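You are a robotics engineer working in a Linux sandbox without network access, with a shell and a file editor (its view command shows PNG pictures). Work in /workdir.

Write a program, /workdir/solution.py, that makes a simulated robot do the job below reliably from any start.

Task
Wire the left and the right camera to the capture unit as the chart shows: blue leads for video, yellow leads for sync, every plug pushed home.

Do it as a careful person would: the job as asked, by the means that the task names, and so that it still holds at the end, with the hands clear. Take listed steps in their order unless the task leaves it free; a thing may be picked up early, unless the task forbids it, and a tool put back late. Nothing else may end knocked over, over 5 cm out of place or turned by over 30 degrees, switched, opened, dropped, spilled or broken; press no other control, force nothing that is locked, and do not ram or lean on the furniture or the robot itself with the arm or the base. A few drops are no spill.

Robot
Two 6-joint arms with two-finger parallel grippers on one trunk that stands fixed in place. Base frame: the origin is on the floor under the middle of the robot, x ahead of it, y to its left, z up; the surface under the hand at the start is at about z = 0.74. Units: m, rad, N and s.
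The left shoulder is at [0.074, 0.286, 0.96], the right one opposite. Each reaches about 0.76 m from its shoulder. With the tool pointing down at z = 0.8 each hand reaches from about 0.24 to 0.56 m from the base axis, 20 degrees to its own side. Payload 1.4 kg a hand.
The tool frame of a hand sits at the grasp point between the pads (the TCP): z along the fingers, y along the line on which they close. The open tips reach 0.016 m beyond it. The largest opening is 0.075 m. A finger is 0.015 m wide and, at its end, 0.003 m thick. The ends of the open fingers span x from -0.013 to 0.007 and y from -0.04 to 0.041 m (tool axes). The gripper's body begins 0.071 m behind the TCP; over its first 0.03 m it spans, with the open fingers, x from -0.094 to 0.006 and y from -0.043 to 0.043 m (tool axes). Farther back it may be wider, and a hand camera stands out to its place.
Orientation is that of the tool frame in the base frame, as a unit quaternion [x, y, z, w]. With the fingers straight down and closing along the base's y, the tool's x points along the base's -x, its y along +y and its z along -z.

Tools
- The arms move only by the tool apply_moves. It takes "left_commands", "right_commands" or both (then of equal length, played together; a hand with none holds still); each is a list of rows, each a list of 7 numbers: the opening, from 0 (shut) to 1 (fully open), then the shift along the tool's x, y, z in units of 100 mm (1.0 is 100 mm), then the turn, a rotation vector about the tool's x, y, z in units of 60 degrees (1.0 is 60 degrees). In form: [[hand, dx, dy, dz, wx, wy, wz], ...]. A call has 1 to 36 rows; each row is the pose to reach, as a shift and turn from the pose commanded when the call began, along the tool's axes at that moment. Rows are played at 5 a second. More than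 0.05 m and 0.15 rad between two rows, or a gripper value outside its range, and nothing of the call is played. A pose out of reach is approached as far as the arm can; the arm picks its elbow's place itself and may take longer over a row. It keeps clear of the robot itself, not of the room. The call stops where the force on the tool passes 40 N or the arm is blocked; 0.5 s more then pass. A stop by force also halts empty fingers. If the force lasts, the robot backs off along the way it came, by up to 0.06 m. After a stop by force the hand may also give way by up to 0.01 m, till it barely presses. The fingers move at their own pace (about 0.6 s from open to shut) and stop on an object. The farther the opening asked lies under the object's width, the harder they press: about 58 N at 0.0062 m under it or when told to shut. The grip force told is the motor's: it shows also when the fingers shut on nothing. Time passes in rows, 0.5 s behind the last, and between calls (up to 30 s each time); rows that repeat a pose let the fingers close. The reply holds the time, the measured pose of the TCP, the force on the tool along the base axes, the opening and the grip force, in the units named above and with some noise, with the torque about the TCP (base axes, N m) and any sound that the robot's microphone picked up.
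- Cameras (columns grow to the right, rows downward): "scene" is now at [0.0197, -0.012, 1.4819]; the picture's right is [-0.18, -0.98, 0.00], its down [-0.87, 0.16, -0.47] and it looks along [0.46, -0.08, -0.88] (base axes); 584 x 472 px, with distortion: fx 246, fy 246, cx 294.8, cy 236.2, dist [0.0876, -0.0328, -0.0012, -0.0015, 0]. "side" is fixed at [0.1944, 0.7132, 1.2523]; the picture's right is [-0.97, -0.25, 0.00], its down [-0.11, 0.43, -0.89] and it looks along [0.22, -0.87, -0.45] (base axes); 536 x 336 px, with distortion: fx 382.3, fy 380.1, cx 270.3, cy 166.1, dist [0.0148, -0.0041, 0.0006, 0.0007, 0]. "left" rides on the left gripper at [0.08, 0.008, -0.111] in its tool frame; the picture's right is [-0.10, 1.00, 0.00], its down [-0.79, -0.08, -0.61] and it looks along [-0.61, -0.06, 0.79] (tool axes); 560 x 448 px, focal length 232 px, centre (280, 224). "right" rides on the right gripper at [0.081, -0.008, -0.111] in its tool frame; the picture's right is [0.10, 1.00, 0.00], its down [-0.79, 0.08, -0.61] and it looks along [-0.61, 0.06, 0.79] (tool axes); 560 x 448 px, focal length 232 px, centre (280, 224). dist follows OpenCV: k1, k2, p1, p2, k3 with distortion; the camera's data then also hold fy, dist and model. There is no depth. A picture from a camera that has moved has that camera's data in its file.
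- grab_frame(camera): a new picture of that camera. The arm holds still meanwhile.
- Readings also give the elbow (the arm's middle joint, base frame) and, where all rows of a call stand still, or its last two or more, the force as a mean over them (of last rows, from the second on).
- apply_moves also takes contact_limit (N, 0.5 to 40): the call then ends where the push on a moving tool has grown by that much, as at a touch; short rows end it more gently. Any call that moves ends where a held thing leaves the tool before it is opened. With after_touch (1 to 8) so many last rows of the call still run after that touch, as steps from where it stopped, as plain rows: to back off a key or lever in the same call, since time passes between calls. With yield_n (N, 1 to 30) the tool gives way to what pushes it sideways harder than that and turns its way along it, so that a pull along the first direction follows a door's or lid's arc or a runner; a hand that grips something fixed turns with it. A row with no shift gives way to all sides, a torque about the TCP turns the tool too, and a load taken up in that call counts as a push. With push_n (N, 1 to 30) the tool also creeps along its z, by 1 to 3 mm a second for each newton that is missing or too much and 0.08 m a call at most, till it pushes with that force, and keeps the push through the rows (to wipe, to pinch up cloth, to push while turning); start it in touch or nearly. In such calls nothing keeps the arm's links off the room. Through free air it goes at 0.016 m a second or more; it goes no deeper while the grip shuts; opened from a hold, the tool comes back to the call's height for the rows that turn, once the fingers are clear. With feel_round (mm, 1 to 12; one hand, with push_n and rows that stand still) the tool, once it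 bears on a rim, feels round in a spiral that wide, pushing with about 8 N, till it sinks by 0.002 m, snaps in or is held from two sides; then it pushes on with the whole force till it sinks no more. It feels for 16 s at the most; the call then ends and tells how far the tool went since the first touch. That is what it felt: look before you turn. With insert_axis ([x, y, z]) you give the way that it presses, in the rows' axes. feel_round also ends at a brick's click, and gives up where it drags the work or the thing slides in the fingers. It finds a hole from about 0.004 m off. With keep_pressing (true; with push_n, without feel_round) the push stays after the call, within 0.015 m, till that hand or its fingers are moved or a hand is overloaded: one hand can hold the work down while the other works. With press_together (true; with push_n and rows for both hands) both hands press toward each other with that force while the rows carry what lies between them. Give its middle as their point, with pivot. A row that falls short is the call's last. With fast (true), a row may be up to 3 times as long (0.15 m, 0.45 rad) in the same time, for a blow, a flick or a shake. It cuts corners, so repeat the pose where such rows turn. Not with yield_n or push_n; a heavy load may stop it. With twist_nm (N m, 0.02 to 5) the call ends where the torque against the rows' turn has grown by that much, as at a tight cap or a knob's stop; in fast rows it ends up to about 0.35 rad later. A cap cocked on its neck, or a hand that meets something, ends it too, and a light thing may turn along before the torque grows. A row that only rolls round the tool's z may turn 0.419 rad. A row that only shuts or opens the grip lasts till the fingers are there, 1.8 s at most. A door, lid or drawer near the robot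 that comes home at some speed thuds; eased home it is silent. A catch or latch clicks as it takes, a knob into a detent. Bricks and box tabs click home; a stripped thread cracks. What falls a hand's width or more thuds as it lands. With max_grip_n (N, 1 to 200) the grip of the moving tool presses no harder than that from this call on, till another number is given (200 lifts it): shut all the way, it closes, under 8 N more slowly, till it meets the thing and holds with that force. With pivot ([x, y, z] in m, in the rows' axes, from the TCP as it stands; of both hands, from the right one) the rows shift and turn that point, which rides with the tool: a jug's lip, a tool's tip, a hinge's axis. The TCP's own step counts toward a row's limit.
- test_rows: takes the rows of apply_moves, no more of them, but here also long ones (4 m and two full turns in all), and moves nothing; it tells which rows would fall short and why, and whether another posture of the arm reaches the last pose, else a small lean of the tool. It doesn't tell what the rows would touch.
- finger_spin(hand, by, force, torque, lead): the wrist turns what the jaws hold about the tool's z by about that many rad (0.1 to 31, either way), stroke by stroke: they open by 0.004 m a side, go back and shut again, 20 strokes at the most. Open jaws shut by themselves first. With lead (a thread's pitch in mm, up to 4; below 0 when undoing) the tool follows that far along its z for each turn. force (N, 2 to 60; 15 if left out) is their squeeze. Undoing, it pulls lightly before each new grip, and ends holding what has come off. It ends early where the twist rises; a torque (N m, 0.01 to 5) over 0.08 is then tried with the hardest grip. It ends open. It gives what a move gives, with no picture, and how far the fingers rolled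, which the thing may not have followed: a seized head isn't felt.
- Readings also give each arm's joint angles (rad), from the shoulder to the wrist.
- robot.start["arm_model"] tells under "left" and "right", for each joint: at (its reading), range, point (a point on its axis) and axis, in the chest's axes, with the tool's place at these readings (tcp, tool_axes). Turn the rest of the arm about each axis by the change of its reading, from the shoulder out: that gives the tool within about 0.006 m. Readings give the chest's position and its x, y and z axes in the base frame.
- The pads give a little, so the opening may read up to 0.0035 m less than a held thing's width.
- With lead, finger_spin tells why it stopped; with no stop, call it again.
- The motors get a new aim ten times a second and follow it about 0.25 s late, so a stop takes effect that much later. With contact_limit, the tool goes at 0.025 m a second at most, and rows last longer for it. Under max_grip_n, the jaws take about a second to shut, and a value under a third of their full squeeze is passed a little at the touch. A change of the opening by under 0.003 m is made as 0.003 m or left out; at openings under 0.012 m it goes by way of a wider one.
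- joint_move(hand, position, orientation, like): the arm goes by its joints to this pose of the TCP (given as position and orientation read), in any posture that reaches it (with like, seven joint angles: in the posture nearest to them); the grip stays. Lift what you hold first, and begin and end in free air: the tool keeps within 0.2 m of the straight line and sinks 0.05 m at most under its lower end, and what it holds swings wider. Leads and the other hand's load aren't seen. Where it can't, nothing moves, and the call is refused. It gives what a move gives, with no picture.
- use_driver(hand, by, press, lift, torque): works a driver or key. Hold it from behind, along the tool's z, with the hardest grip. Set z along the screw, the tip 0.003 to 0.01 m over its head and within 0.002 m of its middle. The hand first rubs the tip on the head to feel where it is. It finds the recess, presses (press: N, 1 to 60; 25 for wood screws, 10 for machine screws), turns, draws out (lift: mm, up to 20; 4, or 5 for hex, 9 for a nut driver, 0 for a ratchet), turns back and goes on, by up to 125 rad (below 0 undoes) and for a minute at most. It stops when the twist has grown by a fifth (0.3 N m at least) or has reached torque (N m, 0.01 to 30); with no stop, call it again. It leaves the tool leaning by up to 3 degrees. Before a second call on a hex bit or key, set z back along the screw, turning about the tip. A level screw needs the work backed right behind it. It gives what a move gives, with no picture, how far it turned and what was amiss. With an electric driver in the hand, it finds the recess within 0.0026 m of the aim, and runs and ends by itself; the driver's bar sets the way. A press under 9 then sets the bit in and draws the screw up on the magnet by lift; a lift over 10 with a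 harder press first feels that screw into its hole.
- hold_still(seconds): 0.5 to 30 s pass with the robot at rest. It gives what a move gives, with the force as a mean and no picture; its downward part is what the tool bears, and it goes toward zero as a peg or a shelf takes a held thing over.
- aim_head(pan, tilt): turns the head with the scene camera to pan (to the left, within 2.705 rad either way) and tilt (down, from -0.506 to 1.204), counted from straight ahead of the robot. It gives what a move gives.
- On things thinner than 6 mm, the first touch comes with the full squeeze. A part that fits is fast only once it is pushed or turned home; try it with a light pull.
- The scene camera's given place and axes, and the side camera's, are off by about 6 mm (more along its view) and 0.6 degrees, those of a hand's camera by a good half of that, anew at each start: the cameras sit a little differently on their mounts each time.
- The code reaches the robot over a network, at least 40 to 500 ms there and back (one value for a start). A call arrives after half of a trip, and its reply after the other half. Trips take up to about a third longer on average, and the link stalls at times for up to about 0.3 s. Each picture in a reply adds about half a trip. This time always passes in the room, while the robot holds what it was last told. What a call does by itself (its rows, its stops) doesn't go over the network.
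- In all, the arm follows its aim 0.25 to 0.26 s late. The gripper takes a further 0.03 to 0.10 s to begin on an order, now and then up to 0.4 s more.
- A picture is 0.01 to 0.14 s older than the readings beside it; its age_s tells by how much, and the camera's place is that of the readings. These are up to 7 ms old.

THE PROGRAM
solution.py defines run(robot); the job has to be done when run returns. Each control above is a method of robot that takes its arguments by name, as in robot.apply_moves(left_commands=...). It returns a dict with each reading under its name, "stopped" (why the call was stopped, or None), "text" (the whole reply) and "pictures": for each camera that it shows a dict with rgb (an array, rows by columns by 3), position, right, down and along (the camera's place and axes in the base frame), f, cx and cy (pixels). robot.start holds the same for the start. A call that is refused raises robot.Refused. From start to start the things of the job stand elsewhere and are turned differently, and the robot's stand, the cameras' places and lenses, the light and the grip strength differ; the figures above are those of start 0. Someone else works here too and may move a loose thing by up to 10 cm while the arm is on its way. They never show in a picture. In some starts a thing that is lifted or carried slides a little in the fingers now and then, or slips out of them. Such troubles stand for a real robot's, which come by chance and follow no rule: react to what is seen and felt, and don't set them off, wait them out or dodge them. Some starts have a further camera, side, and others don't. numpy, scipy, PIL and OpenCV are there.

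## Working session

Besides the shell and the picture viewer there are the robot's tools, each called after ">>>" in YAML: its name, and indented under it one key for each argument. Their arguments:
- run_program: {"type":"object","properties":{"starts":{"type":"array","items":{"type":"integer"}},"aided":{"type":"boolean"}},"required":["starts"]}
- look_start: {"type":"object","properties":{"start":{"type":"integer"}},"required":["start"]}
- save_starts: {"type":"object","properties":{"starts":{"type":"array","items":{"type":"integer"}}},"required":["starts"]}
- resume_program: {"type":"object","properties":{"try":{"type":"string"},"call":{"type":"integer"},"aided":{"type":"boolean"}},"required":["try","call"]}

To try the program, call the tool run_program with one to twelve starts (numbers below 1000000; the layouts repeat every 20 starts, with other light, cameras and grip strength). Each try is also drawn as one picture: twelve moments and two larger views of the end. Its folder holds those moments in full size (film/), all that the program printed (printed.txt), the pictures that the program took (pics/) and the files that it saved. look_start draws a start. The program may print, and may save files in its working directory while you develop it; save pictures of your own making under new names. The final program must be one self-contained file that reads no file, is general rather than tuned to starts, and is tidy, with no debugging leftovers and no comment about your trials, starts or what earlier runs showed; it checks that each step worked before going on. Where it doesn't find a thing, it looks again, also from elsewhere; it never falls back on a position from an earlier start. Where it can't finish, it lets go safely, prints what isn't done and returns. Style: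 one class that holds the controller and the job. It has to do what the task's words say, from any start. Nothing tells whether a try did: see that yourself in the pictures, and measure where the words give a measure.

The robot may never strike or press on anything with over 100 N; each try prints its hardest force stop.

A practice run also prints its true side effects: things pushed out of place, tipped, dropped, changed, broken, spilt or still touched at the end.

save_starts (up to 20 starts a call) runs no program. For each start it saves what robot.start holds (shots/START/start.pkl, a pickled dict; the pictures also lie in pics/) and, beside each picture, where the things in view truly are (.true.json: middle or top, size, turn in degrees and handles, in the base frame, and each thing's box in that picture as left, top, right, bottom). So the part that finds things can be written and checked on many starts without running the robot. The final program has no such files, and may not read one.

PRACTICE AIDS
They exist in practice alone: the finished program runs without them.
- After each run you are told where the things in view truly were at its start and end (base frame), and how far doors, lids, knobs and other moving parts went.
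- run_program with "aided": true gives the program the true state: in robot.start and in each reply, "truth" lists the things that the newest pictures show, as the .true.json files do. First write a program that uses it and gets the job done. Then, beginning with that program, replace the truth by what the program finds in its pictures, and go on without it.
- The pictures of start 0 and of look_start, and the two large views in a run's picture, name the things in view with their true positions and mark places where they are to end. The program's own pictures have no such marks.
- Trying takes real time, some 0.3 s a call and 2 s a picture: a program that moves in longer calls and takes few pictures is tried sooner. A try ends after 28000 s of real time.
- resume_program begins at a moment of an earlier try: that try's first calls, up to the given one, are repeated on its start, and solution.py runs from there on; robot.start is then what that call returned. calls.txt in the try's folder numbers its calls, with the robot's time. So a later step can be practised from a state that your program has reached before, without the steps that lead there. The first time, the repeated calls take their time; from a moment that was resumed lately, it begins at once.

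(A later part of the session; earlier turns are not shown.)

```bash
cd /workdir; ls; wc -l src/*.py dev/hooks.py; cat build.sh; cat src/p1_geometry.py src/p2_vision.py
```

```text
build.sh
dev
pics
runs
shots
solution.py
src
start0
view
  229 src/p1_geometry.py
  251 src/p2_vision.py
  127 src/p3_leads.py
  126 src/p4_trace.py
   76 src/p5_grips.py
  263 src/p6_motion.py
  242 src/p7_handling.py
  185 src/p8_plan.py
    4 src/p9_run.py
   70 dev/hooks.py
 1573 total
#!/bin/bash
cd /workdir
cat src/p[1-8]_*.py > dev/lib.py
if [ -n "$1" ]; then cat dev/lib.py dev/hooks.py dev/$1.py > solution.py; else cat src/p[1-9]_*.py > solution.py; fi
python -c "import ast;ast.parse(open('solution.py').read())"
"""Wire a stereo pair of cameras to its capture unit with four patch leads.

All seeing is done with the two hand cameras. The rig (unit and cameras) is the
reference: every picture that shows it also calibrates the arm that took it.
The joints are soft and sticky, so moves and pushes are planned joint by joint.
"""
from contextlib import suppress
from itertools import islice, product
from types import SimpleNamespace as Record

import cv2
import numpy as np
from scipy.spatial import cKDTree

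X, Y, Z = np.eye(3)
HANDS = ("left", "right")
SIDE = {"left": 1, "right": -1}
TABLE = 0.74
FULL_OPENING = 0.075


# ---------------------------------------------------------------- geometry

def rotation(vector):
    return cv2.Rodrigues(np.asarray(vector, float))[0]


def rotation_vector(matrix):
    axis = np.array([matrix[2, 1] - matrix[1, 2], matrix[0, 2] - matrix[2, 0],
                     matrix[1, 0] - matrix[0, 1]]) / 2
    sine = np.linalg.norm(axis)
    return axis * np.arctan2(sine, (np.trace(matrix) - 1) / 2) / max(sine, 1e-12)


def frame(place=(0, 0, 0), axes=np.eye(3)):
    pose = np.eye(4)
    pose[:3, :3], pose[:3, 3] = axes, place
    return pose


def squared_up(axes):
    u, _, vt = np.linalg.svd(axes)
    return u @ vt


def quaternion_axes(quaternion):
    vector, w = np.array(quaternion[:3], float), quaternion[3]
    sine = np.linalg.norm(vector)
    return rotation(vector * 2 * np.arctan2(sine, w) / max(sine, 1e-12))


def twist(step):
    """The pose that a small shift and rotation vector lead to."""
    return frame(step[:3], rotation(step[3:]))


def untwist(pose):
    return np.r_[pose[:3, 3], rotation_vector(pose[:3, :3])]


def inverse(pose):
    return frame(-pose[:3, :3].T @ pose[:3, 3], pose[:3, :3].T)


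def carry(pose, points):
    return np.asarray(points) @ pose[:3, :3].T + pose[:3, 3]


def shifted(pose, shift):
    return frame(pose[:3, 3] + shift, pose[:3, :3])


def pose_gap(start, end):
    """Shift and rotation vector from one pose to another, in the outer axes."""
    return np.r_[end[:3, 3] - start[:3, 3], rotation_vector(end[:3, :3] @ start[:3, :3].T)]


def heading(pose):
    return np.arctan2(pose[1, 0], pose[0, 0])


def wrapped(angle):
    return (angle + np.pi) % (2 * np.pi) - np.pi


def level_pose(place, yaw):
    return frame(place, rotation(Z * yaw))


def hand_pose(place, yaw, lean):
    """A tool pose whose fingers point down, leaning forward toward yaw."""
    return frame(place, rotation(Z * yaw) @ rotation(-Y * lean) @ np.diag([-1.0, 1.0, -1.0]))


def hand_yaw(pose):
    return np.arctan2(-pose[0, 1], pose[1, 1])


def spread(shift, degrees):
    """Covariance of a pose from its uncertainty in metres and in degrees."""
    return np.diag(np.r_[np.ones(3) * shift, np.radians(np.ones(3) * degrees)] ** 2)


# ---------------------------------------------------------------- one arm

MOVING_JOINTS = [0, 1, 3, 4, 5, 6]
STIFFNESS = np.array([80.0, 80.0, 80.0, 10.0, 10.0, 10.0])   # N m / rad
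STICTION = np.array([5, 21, 17, 19, 16, 12]) / 1000          # rad that a joint trails its aim
BACKLASH = np.array([3.0, 1.5, 0.0, 0.0, 3.0, 1.7]) / 1000
# What is calibrated: joint zeros, sag, the arm's base and the camera's mount.
CALIBRATION_SPREAD = np.r_[[0.035] * 6, [0.04] * 3, 0.02, 0.02, 0.008, 0.02, 0.02, 0.05,
                           [0.0015] * 3, [0.006] * 3]
MODEL_NOISE = spread(0.0004, 0.12)


def nominal_mount(hand):
    along = np.array([-0.6092, -0.0595 * SIDE[hand], 0.7908])
    right = np.array([-0.0975 * SIDE[hand], 0.9952, 0.0])
    return frame((0.080, 0.008 * SIDE[hand], -0.111),
                 squared_up(np.column_stack([right, np.cross(along, right), along])))


def new_arm(start, hand):
    model = start["arm_model"][hand]
    chest = np.array(start["chest position"])
    axes = np.array(model["axis"])[MOVING_JOINTS]
    zero = np.array(model["at"])[MOVING_JOINTS]
    tool = frame(model["tcp"] + chest, squared_up(np.array(model["tool_axes"]).T))
    return Record(
        hand=hand, zero=zero, tool=tool, limits=np.array(model["range"])[MOVING_JOINTS],
        points=np.array(model["point"])[MOVING_JOINTS] + chest, axes=axes / np.linalg.norm(axes, axis=1)[:, None],
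        mount=nominal_mount(hand),
        calibration=np.zeros(len(CALIBRATION_SPREAD)), covariance=np.diag(CALIBRATION_SPREAD ** 2),
        sightings=[], trim=np.eye(4), q=zero.copy(), aim=zero.copy(), slack=np.zeros(6),
        trail=np.array([-STICTION, STICTION]), opening=1.0, width=FULL_OPENING, force=np.zeros(3),
        gains=np.ones(3))


def forward(arm, q):
    """The tool's pose by the motors, and its Jacobian."""
    pose, axes, points = np.eye(4), np.empty((6, 3)), np.empty((6, 3))
    for i, angle in enumerate(q - arm.zero):
        axes[i], points[i] = pose[:3, :3] @ arm.axes[i], carry(pose, arm.points[i])
        turn = rotation(arm.axes[i] * angle)
        pose = pose @ frame(arm.points[i] - turn @ arm.points[i], turn)
    pose = pose @ arm.tool
    return pose, np.vstack([np.cross(axes, pose[:3, 3] - points).T, axes.T])


def modelled_camera(arm, q, calibration):
    """Where the hand's camera is at these angles of the links."""
    q = q + calibration[:6]
    q[1:4] += calibration[6:9] * forward(arm, q)[1][2, 1:4]
    base = frame(arm.points[0]) @ twist(calibration[9:15]) @ frame(-arm.points[0])
    return base @ forward(arm, q)[0] @ arm.mount @ twist(calibration[15:])


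def true_camera(arm, q=None):
    """The model's camera, trimmed by the newest picture. The links lag the motors by the gears' slack."""
    return modelled_camera(arm, arm.q - arm.slack if q is None else q, arm.calibration) @ arm.trim


def true_tool(arm, q=None):
    return true_camera(arm, q) @ inverse(arm.mount)


def true_jacobian(arm):
    q = arm.q - arm.slack
    return np.column_stack([pose_gap(true_tool(arm, q), true_tool(arm, q + 1e-5 * unit)) / 1e-5 for unit in np.eye(6)])


def solve_joints(arm, pose, q=None):
    """Joint angles, near q if given, that truly give this tool pose, or None."""
    if q is None:
        toward, sense = pose[:3, 3] - arm.points[0], arm.axes[0, 2]
        bearing = np.arctan2(toward[1], toward[0])
        q = [sense * bearing, 0.6, 1.6, 0.6, np.pi / 2, sense * wrapped(bearing - hand_yaw(pose))]
    q = np.array(q)
    for _ in range(25):
        error = pose_gap(true_tool(arm, q), pose)
        if np.abs(error).max() < 3e-5:
            return q
        jacobian = forward(arm, q)[1]
        step = np.linalg.solve(jacobian.T @ jacobian + 1e-5 * np.eye(6), jacobian.T @ error)
        q += step / max(1.0, np.abs(step).max() / 0.4)
    return None


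def joint_margin(arm, q):
    """How far the nearest joint is from its limit, or the elbow from being straight."""
    if q is None:
        return -1.0
    return min((q - arm.limits[:, 0]).min(), (arm.limits[:, 1] - q).min(), q[2] - 0.45)


def note_joints(arm, q, pose):
    """Take up a reading of the motors, refined with the more finely read pose of the tool."""
    reckoned, jacobian = forward(arm, q)
    weighted = jacobian.T / np.r_[[0.00015] * 3, [0.001] * 3] ** 2
    q = q + np.linalg.solve(weighted @ jacobian + np.eye(6) / 0.0008 ** 2, weighted @ pose_gap(reckoned, pose))
    arm.slack, arm.q = np.clip(arm.slack + q - arm.q, -BACKLASH, BACKLASH), q


def calibration_jacobian(arm, q):
    back = inverse(modelled_camera(arm, q, arm.calibration))
    return np.array([untwist(back @ modelled_camera(arm, q, arm.calibration + 1e-5 * unit)) / 1e-5
                     for unit in np.eye(len(arm.calibration))]).T


def camera_covariance(arm):
    jacobian = calibration_jacobian(arm, arm.q - arm.slack)
    return jacobian @ arm.covariance @ jacobian.T + MODEL_NOISE


def calibrate(arm, camera, information):
    """Fit the arm's model to all places at which its camera was seen to be, this one included."""
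    q = arm.q - arm.slack
    weight = information - information @ np.linalg.solve(np.linalg.inv(MODEL_NOISE) + information, information)
    arm.sightings.append(Record(q=q, camera=camera, weight=weight, jacobian=calibration_jacobian(arm, q)))
    for tolerance in (1e9, 60.0, 20.0, 20.0):
        normal = np.diag(CALIBRATION_SPREAD ** -2)
        pull = -normal @ arm.calibration
        for seen in arm.sightings:
            error = untwist(inverse(modelled_camera(arm, seen.q, arm.calibration)) @ seen.camera)
            weighted = seen.jacobian.T @ seen.weight / (1 + error @ seen.weight @ error / tolerance)
            normal, pull = normal + weighted @ seen.jacobian, pull + weighted @ error
        arm.covariance = np.linalg.inv(normal)
        arm.calibration = arm.calibration + arm.covariance @ pull
    arm.trim = inverse(modelled_camera(arm, q, arm.calibration)) @ camera

# ---------------------------------------------------------------- pictures

BLUE, YELLOW, LIGHT, DARK, NOT_GREEN, THIN_LINE = range(6)
CHANNELS = np.array([[-1, 0, 1], [0.5, 0.5, -1], [1 / 3] * 3, [-1 / 3] * 3, [0.5, -1, 0.5], [1 / 3] * 3], np.float32)
TABLE_COLOUR = np.array([105, 121, 106])
FINGER_TIP = np.array([0.006, 0.0, 0.016])    # the fingers' rear corner, lowest when the hand leans
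# A finger's outer rear edge and its inner front edge: x, y beyond half the opening, z.
FINGER_BACK = np.array([[6, 2.77, 16.44], [6, 4.14, 9], [6, 7.62, -10.48], [6, 23.57, -48.75], [6, 23.73, -60]]) / 1000
FINGER_FRONT = np.array([[-5, 0.03, 16], [-20, 0.27, 0], [-45, 2.32, -26]]) / 1000


def new_view(picture, gains=1.0):
    rgb = np.asarray(picture["rgb"], np.float32)[..., :3] * np.float32(gains)
    return Record(rgb=rgb, f=picture["f"], centre=np.array([picture["cx"], picture["cy"]]) - 0.5,
                  channels=np.ascontiguousarray(np.vstack(np.moveaxis(rgb @ CHANNELS.T, 2, 0))),
                  size=np.array(rgb.shape[1::-1]), hidden=np.zeros(rgb.shape[:2], np.uint8), pose=None)


def project(view, points):
    """Pixels of points given in the camera's frame."""
    return points[..., :2] / np.maximum(points[..., 2:], 1e-3) * view.f + view.centre


def pixels(view, points):
    return project(view, carry(inverse(view.pose), points))


def sample(image, uv, interpolation=cv2.INTER_LINEAR):
    uv = np.clip(uv, -10, 30000).astype(np.float32)
    return cv2.remap(image, uv[..., 0], uv[..., 1], interpolation)


def in_sight(view, uv, border=5):
    inside = ((uv >= border) & (uv < view.size - 1 - border)).all(-1)
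    spot = np.where(inside[..., None], uv, 0).round().astype(int)
    return inside & (view.hidden[spot[..., 1], spot[..., 0]] == 0)


def colour_gains(view):
    """Gains that give the table its usual green, and so undo the camera's colour cast."""
    uv = pixels(view, np.stack(np.meshgrid(np.arange(0.24, 0.5, 0.01), np.arange(-0.45, 0.45, 0.01), [TABLE]), -1))
    columns, rows = uv[in_sight(view, uv)].astype(int).T
    return TABLE_COLOUR / np.median(view.rgb[rows, columns], axis=0)


def fill_hull(mask, uv):
    hull = cv2.convexHull(np.clip(uv * 16, -1e5, 1e5).astype(np.int32))
    cv2.fillConvexPoly(mask, hull, 1, shift=4)


def finger_line(line, side, width):
    return (line + Y * width / 2) * [1, side, 1]


def gripper_mask(view, mount, width):
    mask = np.zeros_like(view.hidden)
    parts = [[(x, y, z) for x in (0.004, -0.09) for y in (-0.044, 0.044) for z in (-0.066, -0.09)],
             [(x, y, z) for x in (-0.015, -0.07) for y in (-0.033, 0.033) for z in (-0.08, -0.17)]]
    for side in (1, -1):
        back, front = finger_line(FINGER_BACK, side, width), finger_line(FINGER_FRONT, side, width)
        inner = finger_line(FINGER_BACK * [1, 0, 1], side, width)
        parts += [[*back[:3], *inner[:3], *front[:2]], [*back[2:], *inner[2:], *front[1:]],
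                  finger_line(np.array([(x, y, z) for x in (0.007, -0.05) for y in (-width / 2, 0.026)
                                        for z in (-0.059, -0.066)]), side, width)]
    for part in parts:
        fill_hull(mask, project(view, carry(inverse(mount), part)))
    return mask


def grown(mask, radius):
    return cv2.dilate(mask, cv2.getStructuringElement(cv2.MORPH_ELLIPSE, (2 * radius + 1,) * 2))


def find_edges(view, uv, normals, channel, reach):
    """How far along each normal the picture's edge lies, and whether there is one."""
    steps = np.arange(-reach - 2.5, reach + 2.51, 0.25)
    profile = 0
    for aside in (-0.7, 0, 0.7):
        spots = uv[:, None] + steps[:, None] * normals[:, None] + aside * normals[:, None, ::-1] * [-1, 1]
        spots = np.clip(spots, 1, view.size - 3)
        spots[..., 1] += view.size[1] * channel[:, None]
        profile = profile + sample(view.channels, spots, cv2.INTER_CUBIC) / 3
    k = np.arange(-10, 11) * 0.25
    step_kernel = k * np.exp(-k ** 2)
    line_kernel = (1 - 2 * k ** 2) * np.exp(-k ** 2)
    windows = np.lib.stride_tricks.sliding_window_view(profile, len(k), axis=1)
    answer = np.where(channel[:, None] == THIN_LINE, windows @ (2 * line_kernel / np.abs(line_kernel).sum()),
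                      windows @ (2 * step_kernel / np.abs(step_kernel).sum()))
    steps = steps[11:-11]
    before, middle, after = answer[:, :-2], answer[:, 1:-1], answer[:, 2:]
    peaks = (middle >= before) & (middle > after)
    best = np.arange(len(uv)), (peaks * middle * np.exp(-0.5 * (steps / reach) ** 2)).argmax(1)
    a, b, c = before[best], middle[best], after[best]
    return steps[best[1]] + 0.125 * (a - c) / np.minimum(a - 2 * b + c, -1e-6), peaks[best] & (b > 5)


def fit_outline(view, outline, guess, covariance, reaches, start=np.zeros(6)):
    """Move a model, posed in the camera's frame, onto the picture's edges.

    outline(pose) gives its edge points, their inward normals in the picture and their channels.
    """
    prior, step = np.linalg.inv(covariance), start.copy()
    fit = Record(pose=guess, step=step, information=np.zeros((6, 6)), hits=0, share=0.0)
    for reach in reaches:
        pose = guess @ twist(step)
        points, normals, channel = outline(pose)
        seen = carry(pose, points)
        uv = project(view, seen)
        keep = in_sight(view, uv) & (seen[:, 2] > 0.02)
        if keep.sum() < 8:
            return fit
        points, normals, channel, seen, uv = points[keep], normals[keep], channel[keep], seen[keep], uv[keep]
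        offset, found = find_edges(view, uv, normals, channel, reach)
        pull = np.c_[normals, -(normals * seen[:, :2]).sum(1) / seen[:, 2]] * view.f / seen[:, 2:] @ pose[:3, :3]
        jacobian = np.c_[pull, np.cross(points, pull)]
        change = np.zeros(6)
        for tolerance in reach * np.array([1.0, 0.5, 0.3, 0.2, 0.2]):
            weighted = jacobian.T * found / (1 + ((offset - jacobian @ change) / tolerance) ** 2) / 0.5 ** 2
            change = np.linalg.solve(weighted @ jacobian + prior, weighted @ offset - prior @ step)
        step = untwist(twist(step) @ twist(change))
    good = found & (np.abs(offset - jacobian @ change) < 0.6)
    return Record(pose=guess @ twist(step), step=step, information=weighted @ jacobian,
                  hits=int(good.sum()), share=float(good.mean()))


def edge(start, end, inward, facing, channel, count):
    """Rows of point, direction, inward direction, the face's normal and channel."""
    start, end = np.array(start, float), np.array(end, float)
    points = start + ((np.arange(count) + 0.5) / count)[:, None] * (end - start)
    rest = np.r_[(end - start) / np.linalg.norm(end - start), inward, facing, channel]
    return np.hstack([points, np.tile(rest, (count, 1))])


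def rectangle(middle, up, half_width, half_height, channel, long_count, short_count):
    wide, high, facing = Y * half_width, up * half_height, np.cross(up, Y)
    return np.vstack([rows for s in (1, -1) for rows in (
        edge(middle + s * high - 0.85 * wide, middle + s * high + 0.85 * wide, -s * up, facing, channel, long_count),
        edge(middle + s * wide - 0.7 * high, middle + s * wide + 0.7 * high, -s * Y, facing, channel, short_count))])


def circle(middle, radius, channel):
    out = np.array([np.cos(a) * Y + np.sin(a) * Z for a in np.arange(8) * np.pi / 4])
    return np.hstack([middle + radius * out, np.cross(X, out), -out, np.tile(np.r_[-X, channel], (8, 1))])


def edges_outline(view, edges, placed=np.eye(4)):
    """The outline, for fit_outline, of a table of edges that is placed in the fitted frame."""
    points = carry(placed, edges[:, :3])
    along, inward, facing = (edges[:, k:k + 3] @ placed[:3, :3].T for k in (3, 6, 9))
    channel = edges[:, 12].astype(int)

    def outline(pose):
        sight = inverse(pose)[:3, 3] - points
        front = (sight * facing).sum(1) / np.linalg.norm(sight, axis=1) > np.where(channel >= DARK, 0.05, 0.25)
        uv, ahead, inside = (project(view, carry(pose, points + 1e-4 * way)) for way in (0, along, inward))
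        normals = (ahead - uv)[:, ::-1] * [-1, 1]
        normals *= (np.sign((normals * (inside - uv)).sum(1)) / (np.linalg.norm(normals, axis=1) + 1e-12))[:, None]
        return points[front], normals[front], channel[front]
    return outline


def finger_edges(width):
    rows = []
    for side in (1, -1):
        back, front = finger_line(FINGER_BACK, side, width), finger_line(FINGER_FRONT, side, width)
        rows += [edge(a, b, -side * Y, X, DARK, n) for a, b, n in zip(back, back[1:], (4, 6, 20, 10))]
        rows += [edge(a, b, side * Y, X, DARK, 10) for a, b in zip(front, front[1:])]
        rows.append(edge(back[0] - side * 0.0004 * Y, back[0] - side * 0.0012 * Y, -Z, X, DARK, 5))
    return np.vstack(rows)


# ---------------------------------------------------------------- the rig
# Its frame lies on the table under the middle of the unit's face; x points into the sockets.

VIDEO, SYNC = BLUE, YELLOW
KIND_NAME = {VIDEO: "video", SYNC: "sync"}
UNIT_HEIGHT, CAMERA_HEIGHT, CAMERA_OFFSET = 0.055, 0.060, 0.240


def socket_place(device, hand, kind):
    """The socket for one camera's video or sync, on that camera or on the unit."""
    if device == "unit":
        return np.array([0, (0.052 if kind == VIDEO else -0.052) + 0.026 * SIDE[hand], UNIT_HEIGHT])
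    return np.array([0, CAMERA_OFFSET * SIDE[hand] + (0.018 if kind == VIDEO else -0.018), CAMERA_HEIGHT])


def rig_edges():
    rows = [rectangle(Z * (UNIT_HEIGHT - 0.037), Z, 0.055, 0.0055, DARK, 20, 3)]
    for hand in HANDS:
        for kind in (VIDEO, SYNC):
            unit, camera = socket_place("unit", hand, kind), socket_place("camera", hand, kind)
            rows += [rectangle(unit + Z * 0.021, Z, 0.021, 0.005, kind, 10, 3),
                     rectangle(unit + [0.01856, 0, 0.03545], X, 0.0232, 0.0087, kind, 8, 3),
                     rectangle(camera + Z * 0.0201, Z, 0.01475, 0.0052, kind, 8, 3)]
            if kind == VIDEO:
                rows += [rectangle(unit, Z, 0.00655, 0.0045, DARK, 4, 3),
                         rectangle(camera, Z, 0.0068, 0.0049, THIN_LINE, 4, 3)]
            else:
                rows += [circle(unit, 0.0021, DARK), circle(camera, 0.0025, THIN_LINE)]
        middle = np.array([0, CAMERA_OFFSET * SIDE[hand], CAMERA_HEIGHT])
        rows += [rectangle(middle + [0.0305, 0, 0.0306], X, 0.02825, 0.0116, LIGHT, 10, 5),
                 edge(middle + [0.001, -0.031, -0.0189], middle + [0.001, 0.031, -0.0189], Z, -X, DARK, 14)]
        for s in (1, -1):
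            rows += [edge(middle + [0.002, s * 0.0357, -0.015], middle + [0.002, s * 0.0357, 0.026], -s * Y, -s * Y, DARK, 8),
                     edge(middle + [0.004, s * 0.0357, -0.0189], middle + [0.062, s * 0.0357, -0.0189], Z, s * Y, DARK, 10)]
    return np.vstack(rows)


RIG_EDGES = rig_edges()


def colour_maps(view, blur):
    """How blue and how yellow each pixel is, whatever its brightness."""
    rgb = cv2.GaussianBlur(view.rgb, (0, 0), blur)
    red, green, blue = np.moveaxis(rgb / (rgb.sum(2, keepdims=True) + 45), 2, 0)
    return blue - (red + green) / 2, np.minimum(red, green) - blue


def rig_guesses(view, tilt, count):
    """Places of the rig at which its coloured labels best match the picture, if the camera is off by this tilt."""
    blue, yellow = colour_maps(view, 1.2)
    tint = np.clip(blue, 0, 0.12) - np.clip(yellow - 0.05, 0, 0.12)
    tint = np.where(view.hidden, 0, tint).astype(np.float32)
    marks, weights = [], []
    for hand in HANDS:
        for kind in (VIDEO, SYNC):
            unit, camera = socket_place("unit", hand, kind), socket_place("camera", hand, kind)
            sign = 1 if kind == VIDEO else -1
            for aside in (-Y, Y):
                marks += [unit + Z * 0.021 + 0.014 * aside, unit + [0.0186, 0, 0.035] + 0.014 * aside,
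                          unit + 0.014 * aside, unit + [0.045, 0, 0.035] + 0.014 * aside]
                weights += [sign, sign, -sign, -sign]
            marks += [camera + Z * 0.02, camera]
            weights += [sign, -sign]
    xs, ys = np.arange(0.38, 0.72, 0.005), np.arange(-0.3, 0.3, 0.006)
    grid = np.stack(np.meshgrid(xs, ys, [TABLE], indexing="ij"), -1).reshape(-1, 3)
    tilted = frame(view.pose[:3, 3], rotation(tilt)) @ frame(-view.pose[:3, 3])
    guesses = []
    for yaw in np.radians(np.arange(-24, 25, 3)):
        spots = carry(tilted, grid[:, None] + np.array(marks) @ rotation(Z * yaw).T)
        score = sample(tint, pixels(view, spots)) @ weights
        guesses.append((score.max(), tilted @ level_pose(grid[score.argmax()], yaw)))
    return [pose for _, pose in sorted(guesses, key=lambda guess: -guess[0])[:count]]


def fit_rig(view, rig, covariance, reaches, start=np.zeros(6)):
    """The fit's step is what the rig seems to have moved about the camera."""
    return fit_outline(view, edges_outline(view, RIG_EDGES, inverse(view.pose) @ rig), np.eye(4),
                       covariance, reaches, start)
```

```bash
cd /workdir; cat src/p3_leads.py src/p4_trace.py
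```

```text
# ---------------------------------------------------------------- the leads
# A plug's frame lies on its axis at the front of its body; x points to the tip.

BODY_LENGTH, BOOT_LENGTH, NOSE_LENGTH, PLUG_HEIGHT = 0.028, 0.010, 0.013, 0.007
MAP_CORNER, MAP_STEP, MAP_SHAPE = np.array([0.12, -0.62]), 0.002, (280, 620)
# Boxes in the rig's frame: the unit, and each camera's body and foot.
RIG_BOXES = [np.array([[0, -0.11, 0], [0.15, 0.11, 0.091]])] + [
    np.array(box) + Y * side * CAMERA_OFFSET for side in (1, -1)
    for box in ([[0, -0.036, 0.040], [0.10, 0.036, 0.091]], [[0.0, -0.036, 0], [0.07, 0.036, 0.006]])]


def box_corners(box):
    return np.stack(np.meshgrid(*np.transpose(box)), -1).reshape(-1, 3)


def map_points(height):
    return np.dstack([np.moveaxis(np.indices(MAP_SHAPE), 0, 2) * MAP_STEP + MAP_CORNER, np.full(MAP_SHAPE, height)])


def map_values(image, points):
    return sample(image, np.atleast_2d((points[..., :2] - MAP_CORNER) / MAP_STEP)[None, ..., ::-1].reshape(
        -1, points.shape[-2], 2)).reshape(points.shape[:-1])


def lead_colours(view):
    """For each kind of lead, how much of each pixel has its colour."""
    blue, yellow = colour_maps(view, 0.6)
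    return {VIDEO: np.clip((blue - 0.02) / 0.14, 0, 1), SYNC: np.clip((yellow - 0.05) / 0.14, 0, 1)}


def table_map(views, height):
    """The leads' colours on the table seen from above, each place from the pictures that show it best."""
    points = map_points(TABLE + height)
    total, colours = np.zeros(MAP_SHAPE, np.float32), {VIDEO: 0, SYNC: 0}
    for view in views:
        uv, sight = pixels(view, points), view.pose[:3, 3] - points
        clear = cv2.erode(in_sight(view, uv, 2).astype(np.float32), np.ones((3, 3)))
        weight = clear * cv2.blur(clear, (9, 9)) ** 4 * (0.3 * sight[..., 2] / (sight ** 2).sum(2)) ** 8
        total = total + weight
        colours = {kind: colours[kind] + weight * sample(tint, uv) for kind, tint in view.colours.items()}
    colours = {kind: (tint / (total + 1e-12)).astype(np.float32) for kind, tint in colours.items()}
    for tint in colours.values():
        wide = cv2.morphologyEx((tint > 0.15).astype(np.uint8), cv2.MORPH_OPEN, np.ones((25, 25)))
        tint[grown(wide, 12) > 0] = 0
    return colours


def patch(back, front, inner, outer):
    """Points of two strips that lie along a plug, mirrored about its axis."""
    across = np.linspace(inner, outer, 3)
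    return np.stack(np.meshgrid(np.linspace(back, front, 7), np.r_[across, -across], [0]), -1).reshape(-1, 3)


def plug_guesses(tint):
    """Poses at which a map shows a thick coloured end with a thin tail, the best first."""
    thick = cv2.blur(tint, (5, 5))
    spots = map_points(TABLE + PLUG_HEIGHT)[thick > 0.7]
    if not 0 < len(spots) < 30000:
        return []
    parts = [(patch(-0.011, 0.011, 0.001, 0.0045), 1.0), (patch(-0.036, -0.018, 0, 0.001), 0.4),
             (patch(0.019, 0.030, 0.001, 0.006), -0.7), (patch(-0.040, -0.026, 0.007, 0.011), -0.4),
             (patch(-0.010, 0.010, 0.014, 0.018), -0.3)]
    yaws = np.radians(np.arange(0, 360, 6))
    scores = np.array([sum(weight * map_values(tint, spots[:, None] + part @ rotation(Z * yaw).T).mean(1)
                           for part, weight in parts) for yaw in yaws])
    guesses = []
    for i in np.argsort(-scores.max(0)):
        if scores[:, i].max() > 0.6 and all(np.linalg.norm(spots[i] - other) > 0.014 for other, _, _ in guesses):
            guesses.append((spots[i], yaws[scores[:, i].argmax()], scores[:, i].max()))
    return [(level_pose(spot, yaw) @ frame(X * BODY_LENGTH / 2), score) for spot, yaw, score in guesses]


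def ring(x, radius, count=16):
    angles = np.arange(count) * 2 * np.pi / count
    return np.c_[np.full(count, x), radius * np.cos(angles), radius * np.sin(angles)]


def rounded_box(box, radius):
    core = box_corners(np.array(box) + [[radius], [-radius]])
    out = np.array([way for way in np.ndindex(2, 2, 2) if any(way)]) * 1.0
    out *= radius / np.linalg.norm(out, axis=1)[:, None]
    return np.vstack([corner + out * np.sign(corner - core.mean(0)) for corner in core])


PLUG_BODY = {VIDEO: rounded_box([[-BODY_LENGTH, -0.0079, -0.0068], [0, 0.0079, 0.0068]], 0.0015),
             SYNC: np.vstack([ring(0, 0.0067, 32), ring(-BODY_LENGTH, 0.0067, 32)])}
PLUG_TAIL = np.vstack([ring(-BODY_LENGTH, 0.0048), ring(-BODY_LENGTH - BOOT_LENGTH, 0.004), ring(-0.06, 0.005)])
PLUG_NOSE = box_corners([[0, -0.006, -0.004], [NOSE_LENGTH, 0.006, 0.004]])


def plug_outline(view, kind):
    """The outline, for fit_outline, of a plug's body where neither its tail nor its nose covers it."""
    body = PLUG_BODY[kind]

    def outline(pose):
        uv = project(view, carry(pose, body))
        hull = cv2.convexHull(uv.astype(np.float32), returnPoints=False).ravel()
        hull = np.r_[hull, hull[0]]
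        sides = np.diff(uv[hull], axis=0)
        lengths = np.r_[0, np.cumsum(np.linalg.norm(sides, axis=1))]
        along = np.linspace(0, lengths[-1], int(np.clip(lengths[-1] / 1.5, 24, 90)), endpoint=False)
        points = np.column_stack([np.interp(along, lengths, body[hull, k]) for k in range(3)])
        normals = sides[np.searchsorted(lengths, along, "right") - 1][:, ::-1] * [-1, 1]
        normals /= np.linalg.norm(normals, axis=1)[:, None]
        faces_camera = pose[:3, 0] @ pose[:3, 3] < 0
        covers = [cv2.convexHull(project(view, carry(pose, part)).astype(np.float32))
                  for part in (PLUG_TAIL, PLUG_NOSE)[:1 + faces_camera]]
        free = np.array([all(cv2.pointPolygonTest(cover, spot, True) < -1.0 for cover in covers)
                         for spot in project(view, carry(pose, points)).tolist()])
        return points[free], normals[free], np.full(free.sum(), kind)
    return outline


def fit_plug(view, kind, guesses, shifts, degrees, reaches):
    """The plug's outline fitted to the picture from these guesses, of which the first is the likeliest."""
    covariance = np.diag(np.r_[shifts, np.radians(degrees)] ** 2)
    fits = [fit_outline(view, plug_outline(view, kind), inverse(view.pose) @ guess, covariance, reaches)
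            for guess in guesses]
    best = max(fits, key=lambda fit: fit.hits * fit.share * (1.4 if fit is fits[0] else 1))
    best.pose = view.pose @ best.pose
    return best


def around(plug, along, aside):
    return [plug @ frame([x, y, 0]) for x, y in product((0, -along, along), (0, -aside, aside))]


# ---------------------------------------------------------------- which plugs belong together

CABLE_RADIUS, STRIDE = 0.003, 0.008
CABLE_LENGTH = {VIDEO: 0.472, SYNC: 0.495}      # from one plug's body to the other's
CHART_TRUST = 10.0                              # the pictures must speak so much against a lead that was wired
BENDS = np.radians([(turn, climb) for turn in (-32, -20, -12, -6, -2, 2, 6, 12, 20, 32) for climb in (-7, 0, 7)])


def colour_evidence(views, kind):
    """A function that tells how well all the pictures agree that points in space have a lead's colour."""
    tints = []
    for view in views:
        colours = view.colours
        tints.append(cv2.GaussianBlur(np.maximum(colours[kind], 0.5 * colours[VIDEO + SYNC - kind]), (0, 0), 0.7))

    def evidence(points):
        total, weights = 0.5 * 0.02, 0.02
        for view, tint in zip(views, tints):
            uv = pixels(view, points)
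            weight = in_sight(view, uv, 2) * (0.1 / ((points - view.pose[:3, 3]) ** 2).sum(-1)) ** 2
            total, weights = total + weight * sample(tint, uv), weights + weight
        return total / weights
    return evidence


def varied_best(points, angles, costs):
    """The best of these courses; only so many from each patch of table, so that both ways of a crossing stay."""
    order = np.argsort(costs)
    cells = np.c_[points / [0.003, 0.003, 0.006], angles / 0.17].round() @ 1000.0 ** np.arange(5)
    order = order[np.sort(np.unique(cells[order], return_index=True)[1])]
    patches = (points[order, :2] / 0.02).round() @ [1, 1000]
    grouped = np.argsort(patches, kind="stable")
    ranks = np.arange(len(order)) - np.searchsorted(patches[grouped], patches[grouped])
    return order[np.sort(grouped[ranks < 130])[:700]]


def follow_cable(evidence, plug, length):
    """The best courses of a cable that leaves this plug: one set of candidates for each stride."""
    points, angles, costs = carry(plug, [-X * BODY_LENGTH]), np.array([[heading(plug) + np.pi, 0]]), np.zeros(1)
    strides = [Record(points=points, angles=angles, costs=costs, parents=[0])]
    for _ in range(round(length / STRIDE)):
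        angles = angles[:, None] + BENDS
        yaw, climb = np.moveaxis(angles, 2, 0)
        points = points[:, None] + STRIDE * np.dstack([np.cos(yaw) * np.cos(climb), np.sin(yaw) * np.cos(climb),
                                                       np.sin(climb)])
        height = np.maximum(points[..., 2] - TABLE - CABLE_RADIUS, 0)
        points[..., 2] = TABLE + CABLE_RADIUS + height
        climb[height == 0] = 0
        costs = (costs[:, None] + (BENDS ** 2).sum(1) * 6 + 2 * (1 - evidence(points))
                 + np.interp(height, [0, 0.015, 0.06, 0.1], [0, 0.15, 0.3, 3])).ravel()
        points, angles = points.reshape(-1, 3), angles.reshape(-1, 2)
        keep = varied_best(points, angles, costs)
        points, angles, costs = points[keep], angles[keep], costs[keep]
        strides.append(Record(points=points, angles=angles, costs=costs, parents=keep // len(BENDS)))
    return strides


def course(strides, count, index):
    points = []
    for stride in strides[count::-1]:
        points.append(stride.points[index])
        index = stride.parents[index]
    return np.array(points[::-1])


def meeting(first, second, length):
    """The cost and the course of the best cable of this length whose halves come from two plugs and meet."""
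    def marks(stride, sense):
        yaw = stride.angles[:, 0]
        return np.c_[stride.points / [0.003, 0.003, 0.008], sense * np.c_[np.cos(yaw), np.sin(yaw)] / 0.35]

    best, total = (np.inf, None), len(first) - 1
    for count in range(6, total - 5, 3):
        near = first[count]
        tree = cKDTree(np.c_[marks(near, 1), np.sqrt(near.costs - near.costs[0])])
        for rest in range(total - count - 2, total - count + 3):
            far = second[rest]
            gaps, indices = tree.query(np.c_[marks(far, -1), 0 * far.costs], distance_upper_bound=7)
            costs = near.costs[0] + gaps ** 2 + far.costs + (((count + rest) * STRIDE - length) / 0.008) ** 2
            if costs.min() < best[0]:
                index = costs.argmin()
                best = costs[index], np.vstack([course(first, count, indices[index]), course(second, rest, index)[-2::-1]])
    return best


def lead_options(views, kind, ends):
    """Every way in which a cable may join two of these ends, or run from one to a plug that is not seen."""
    evidence, length, options = colour_evidence(views, kind), CABLE_LENGTH[kind], []
    courses = [follow_cable(evidence, end.pose, length) for end in ends]
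    for i, (end, strides) in enumerate(zip(ends, courses)):
        for other, back in zip(ends[:i], courses):
            cost, path = meeting(strides, back, length)
            if end.socket and other.socket == partner(end.socket):
                cost -= CHART_TRUST
            if path is not None:
                options.append(Record(kind=kind, ends=[end, other], path=path, cost=cost + end.doubt + other.doubt))
        path = course(strides, len(strides) - 1, 0)
        hidden = Record(pose=level_pose(path[-1], strides[-1].angles[0, 0]) @ frame(X * BODY_LENGTH),
                        socket=None, doubt=None)
        options.append(Record(kind=kind, ends=[end, hidden], path=path, cost=strides[-1].costs[0] + end.doubt + 15))
    return options


def find_leads(views, tint, kind, seated):
    """The two leads of a kind, given the map of their colour and the poses of the plugs that are in sockets.

    A lead's lead_by tells how much worse the best other pairing of the plugs explains the pictures.
    """
    ends = [Record(pose=pose, socket=socket, doubt=-50.0) for socket, pose in seated.items()]
    guesses = plug_guesses(tint)
    ends += [Record(pose=pose, socket=None, doubt=20 * max(0.0, 1.3 - score))
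             for rank, (pose, score) in enumerate(guesses[:6 - len(seated)]) if rank < 4 - len(seated) or score > 0.9]
    options = lead_options(views, kind, ends)
    for option in options:
        option.key = {id(end) for end in option.ends}
    pairs = sorted(((a, b) for i, a in enumerate(options) for b in options[:i] if not a.key & b.key),
                   key=lambda pair: pair[0].cost + pair[1].cost)
    if not pairs:
        return []
    for lead, other in (pairs[0], pairs[0][::-1]):
        rival = next((a.cost + b.cost for a, b in pairs
                      if any(o.key & lead.key and o.key & other.key for o in (a, b))), np.inf)
        lead.lead_by = rival - lead.cost - other.cost
    return list(pairs[0])
```

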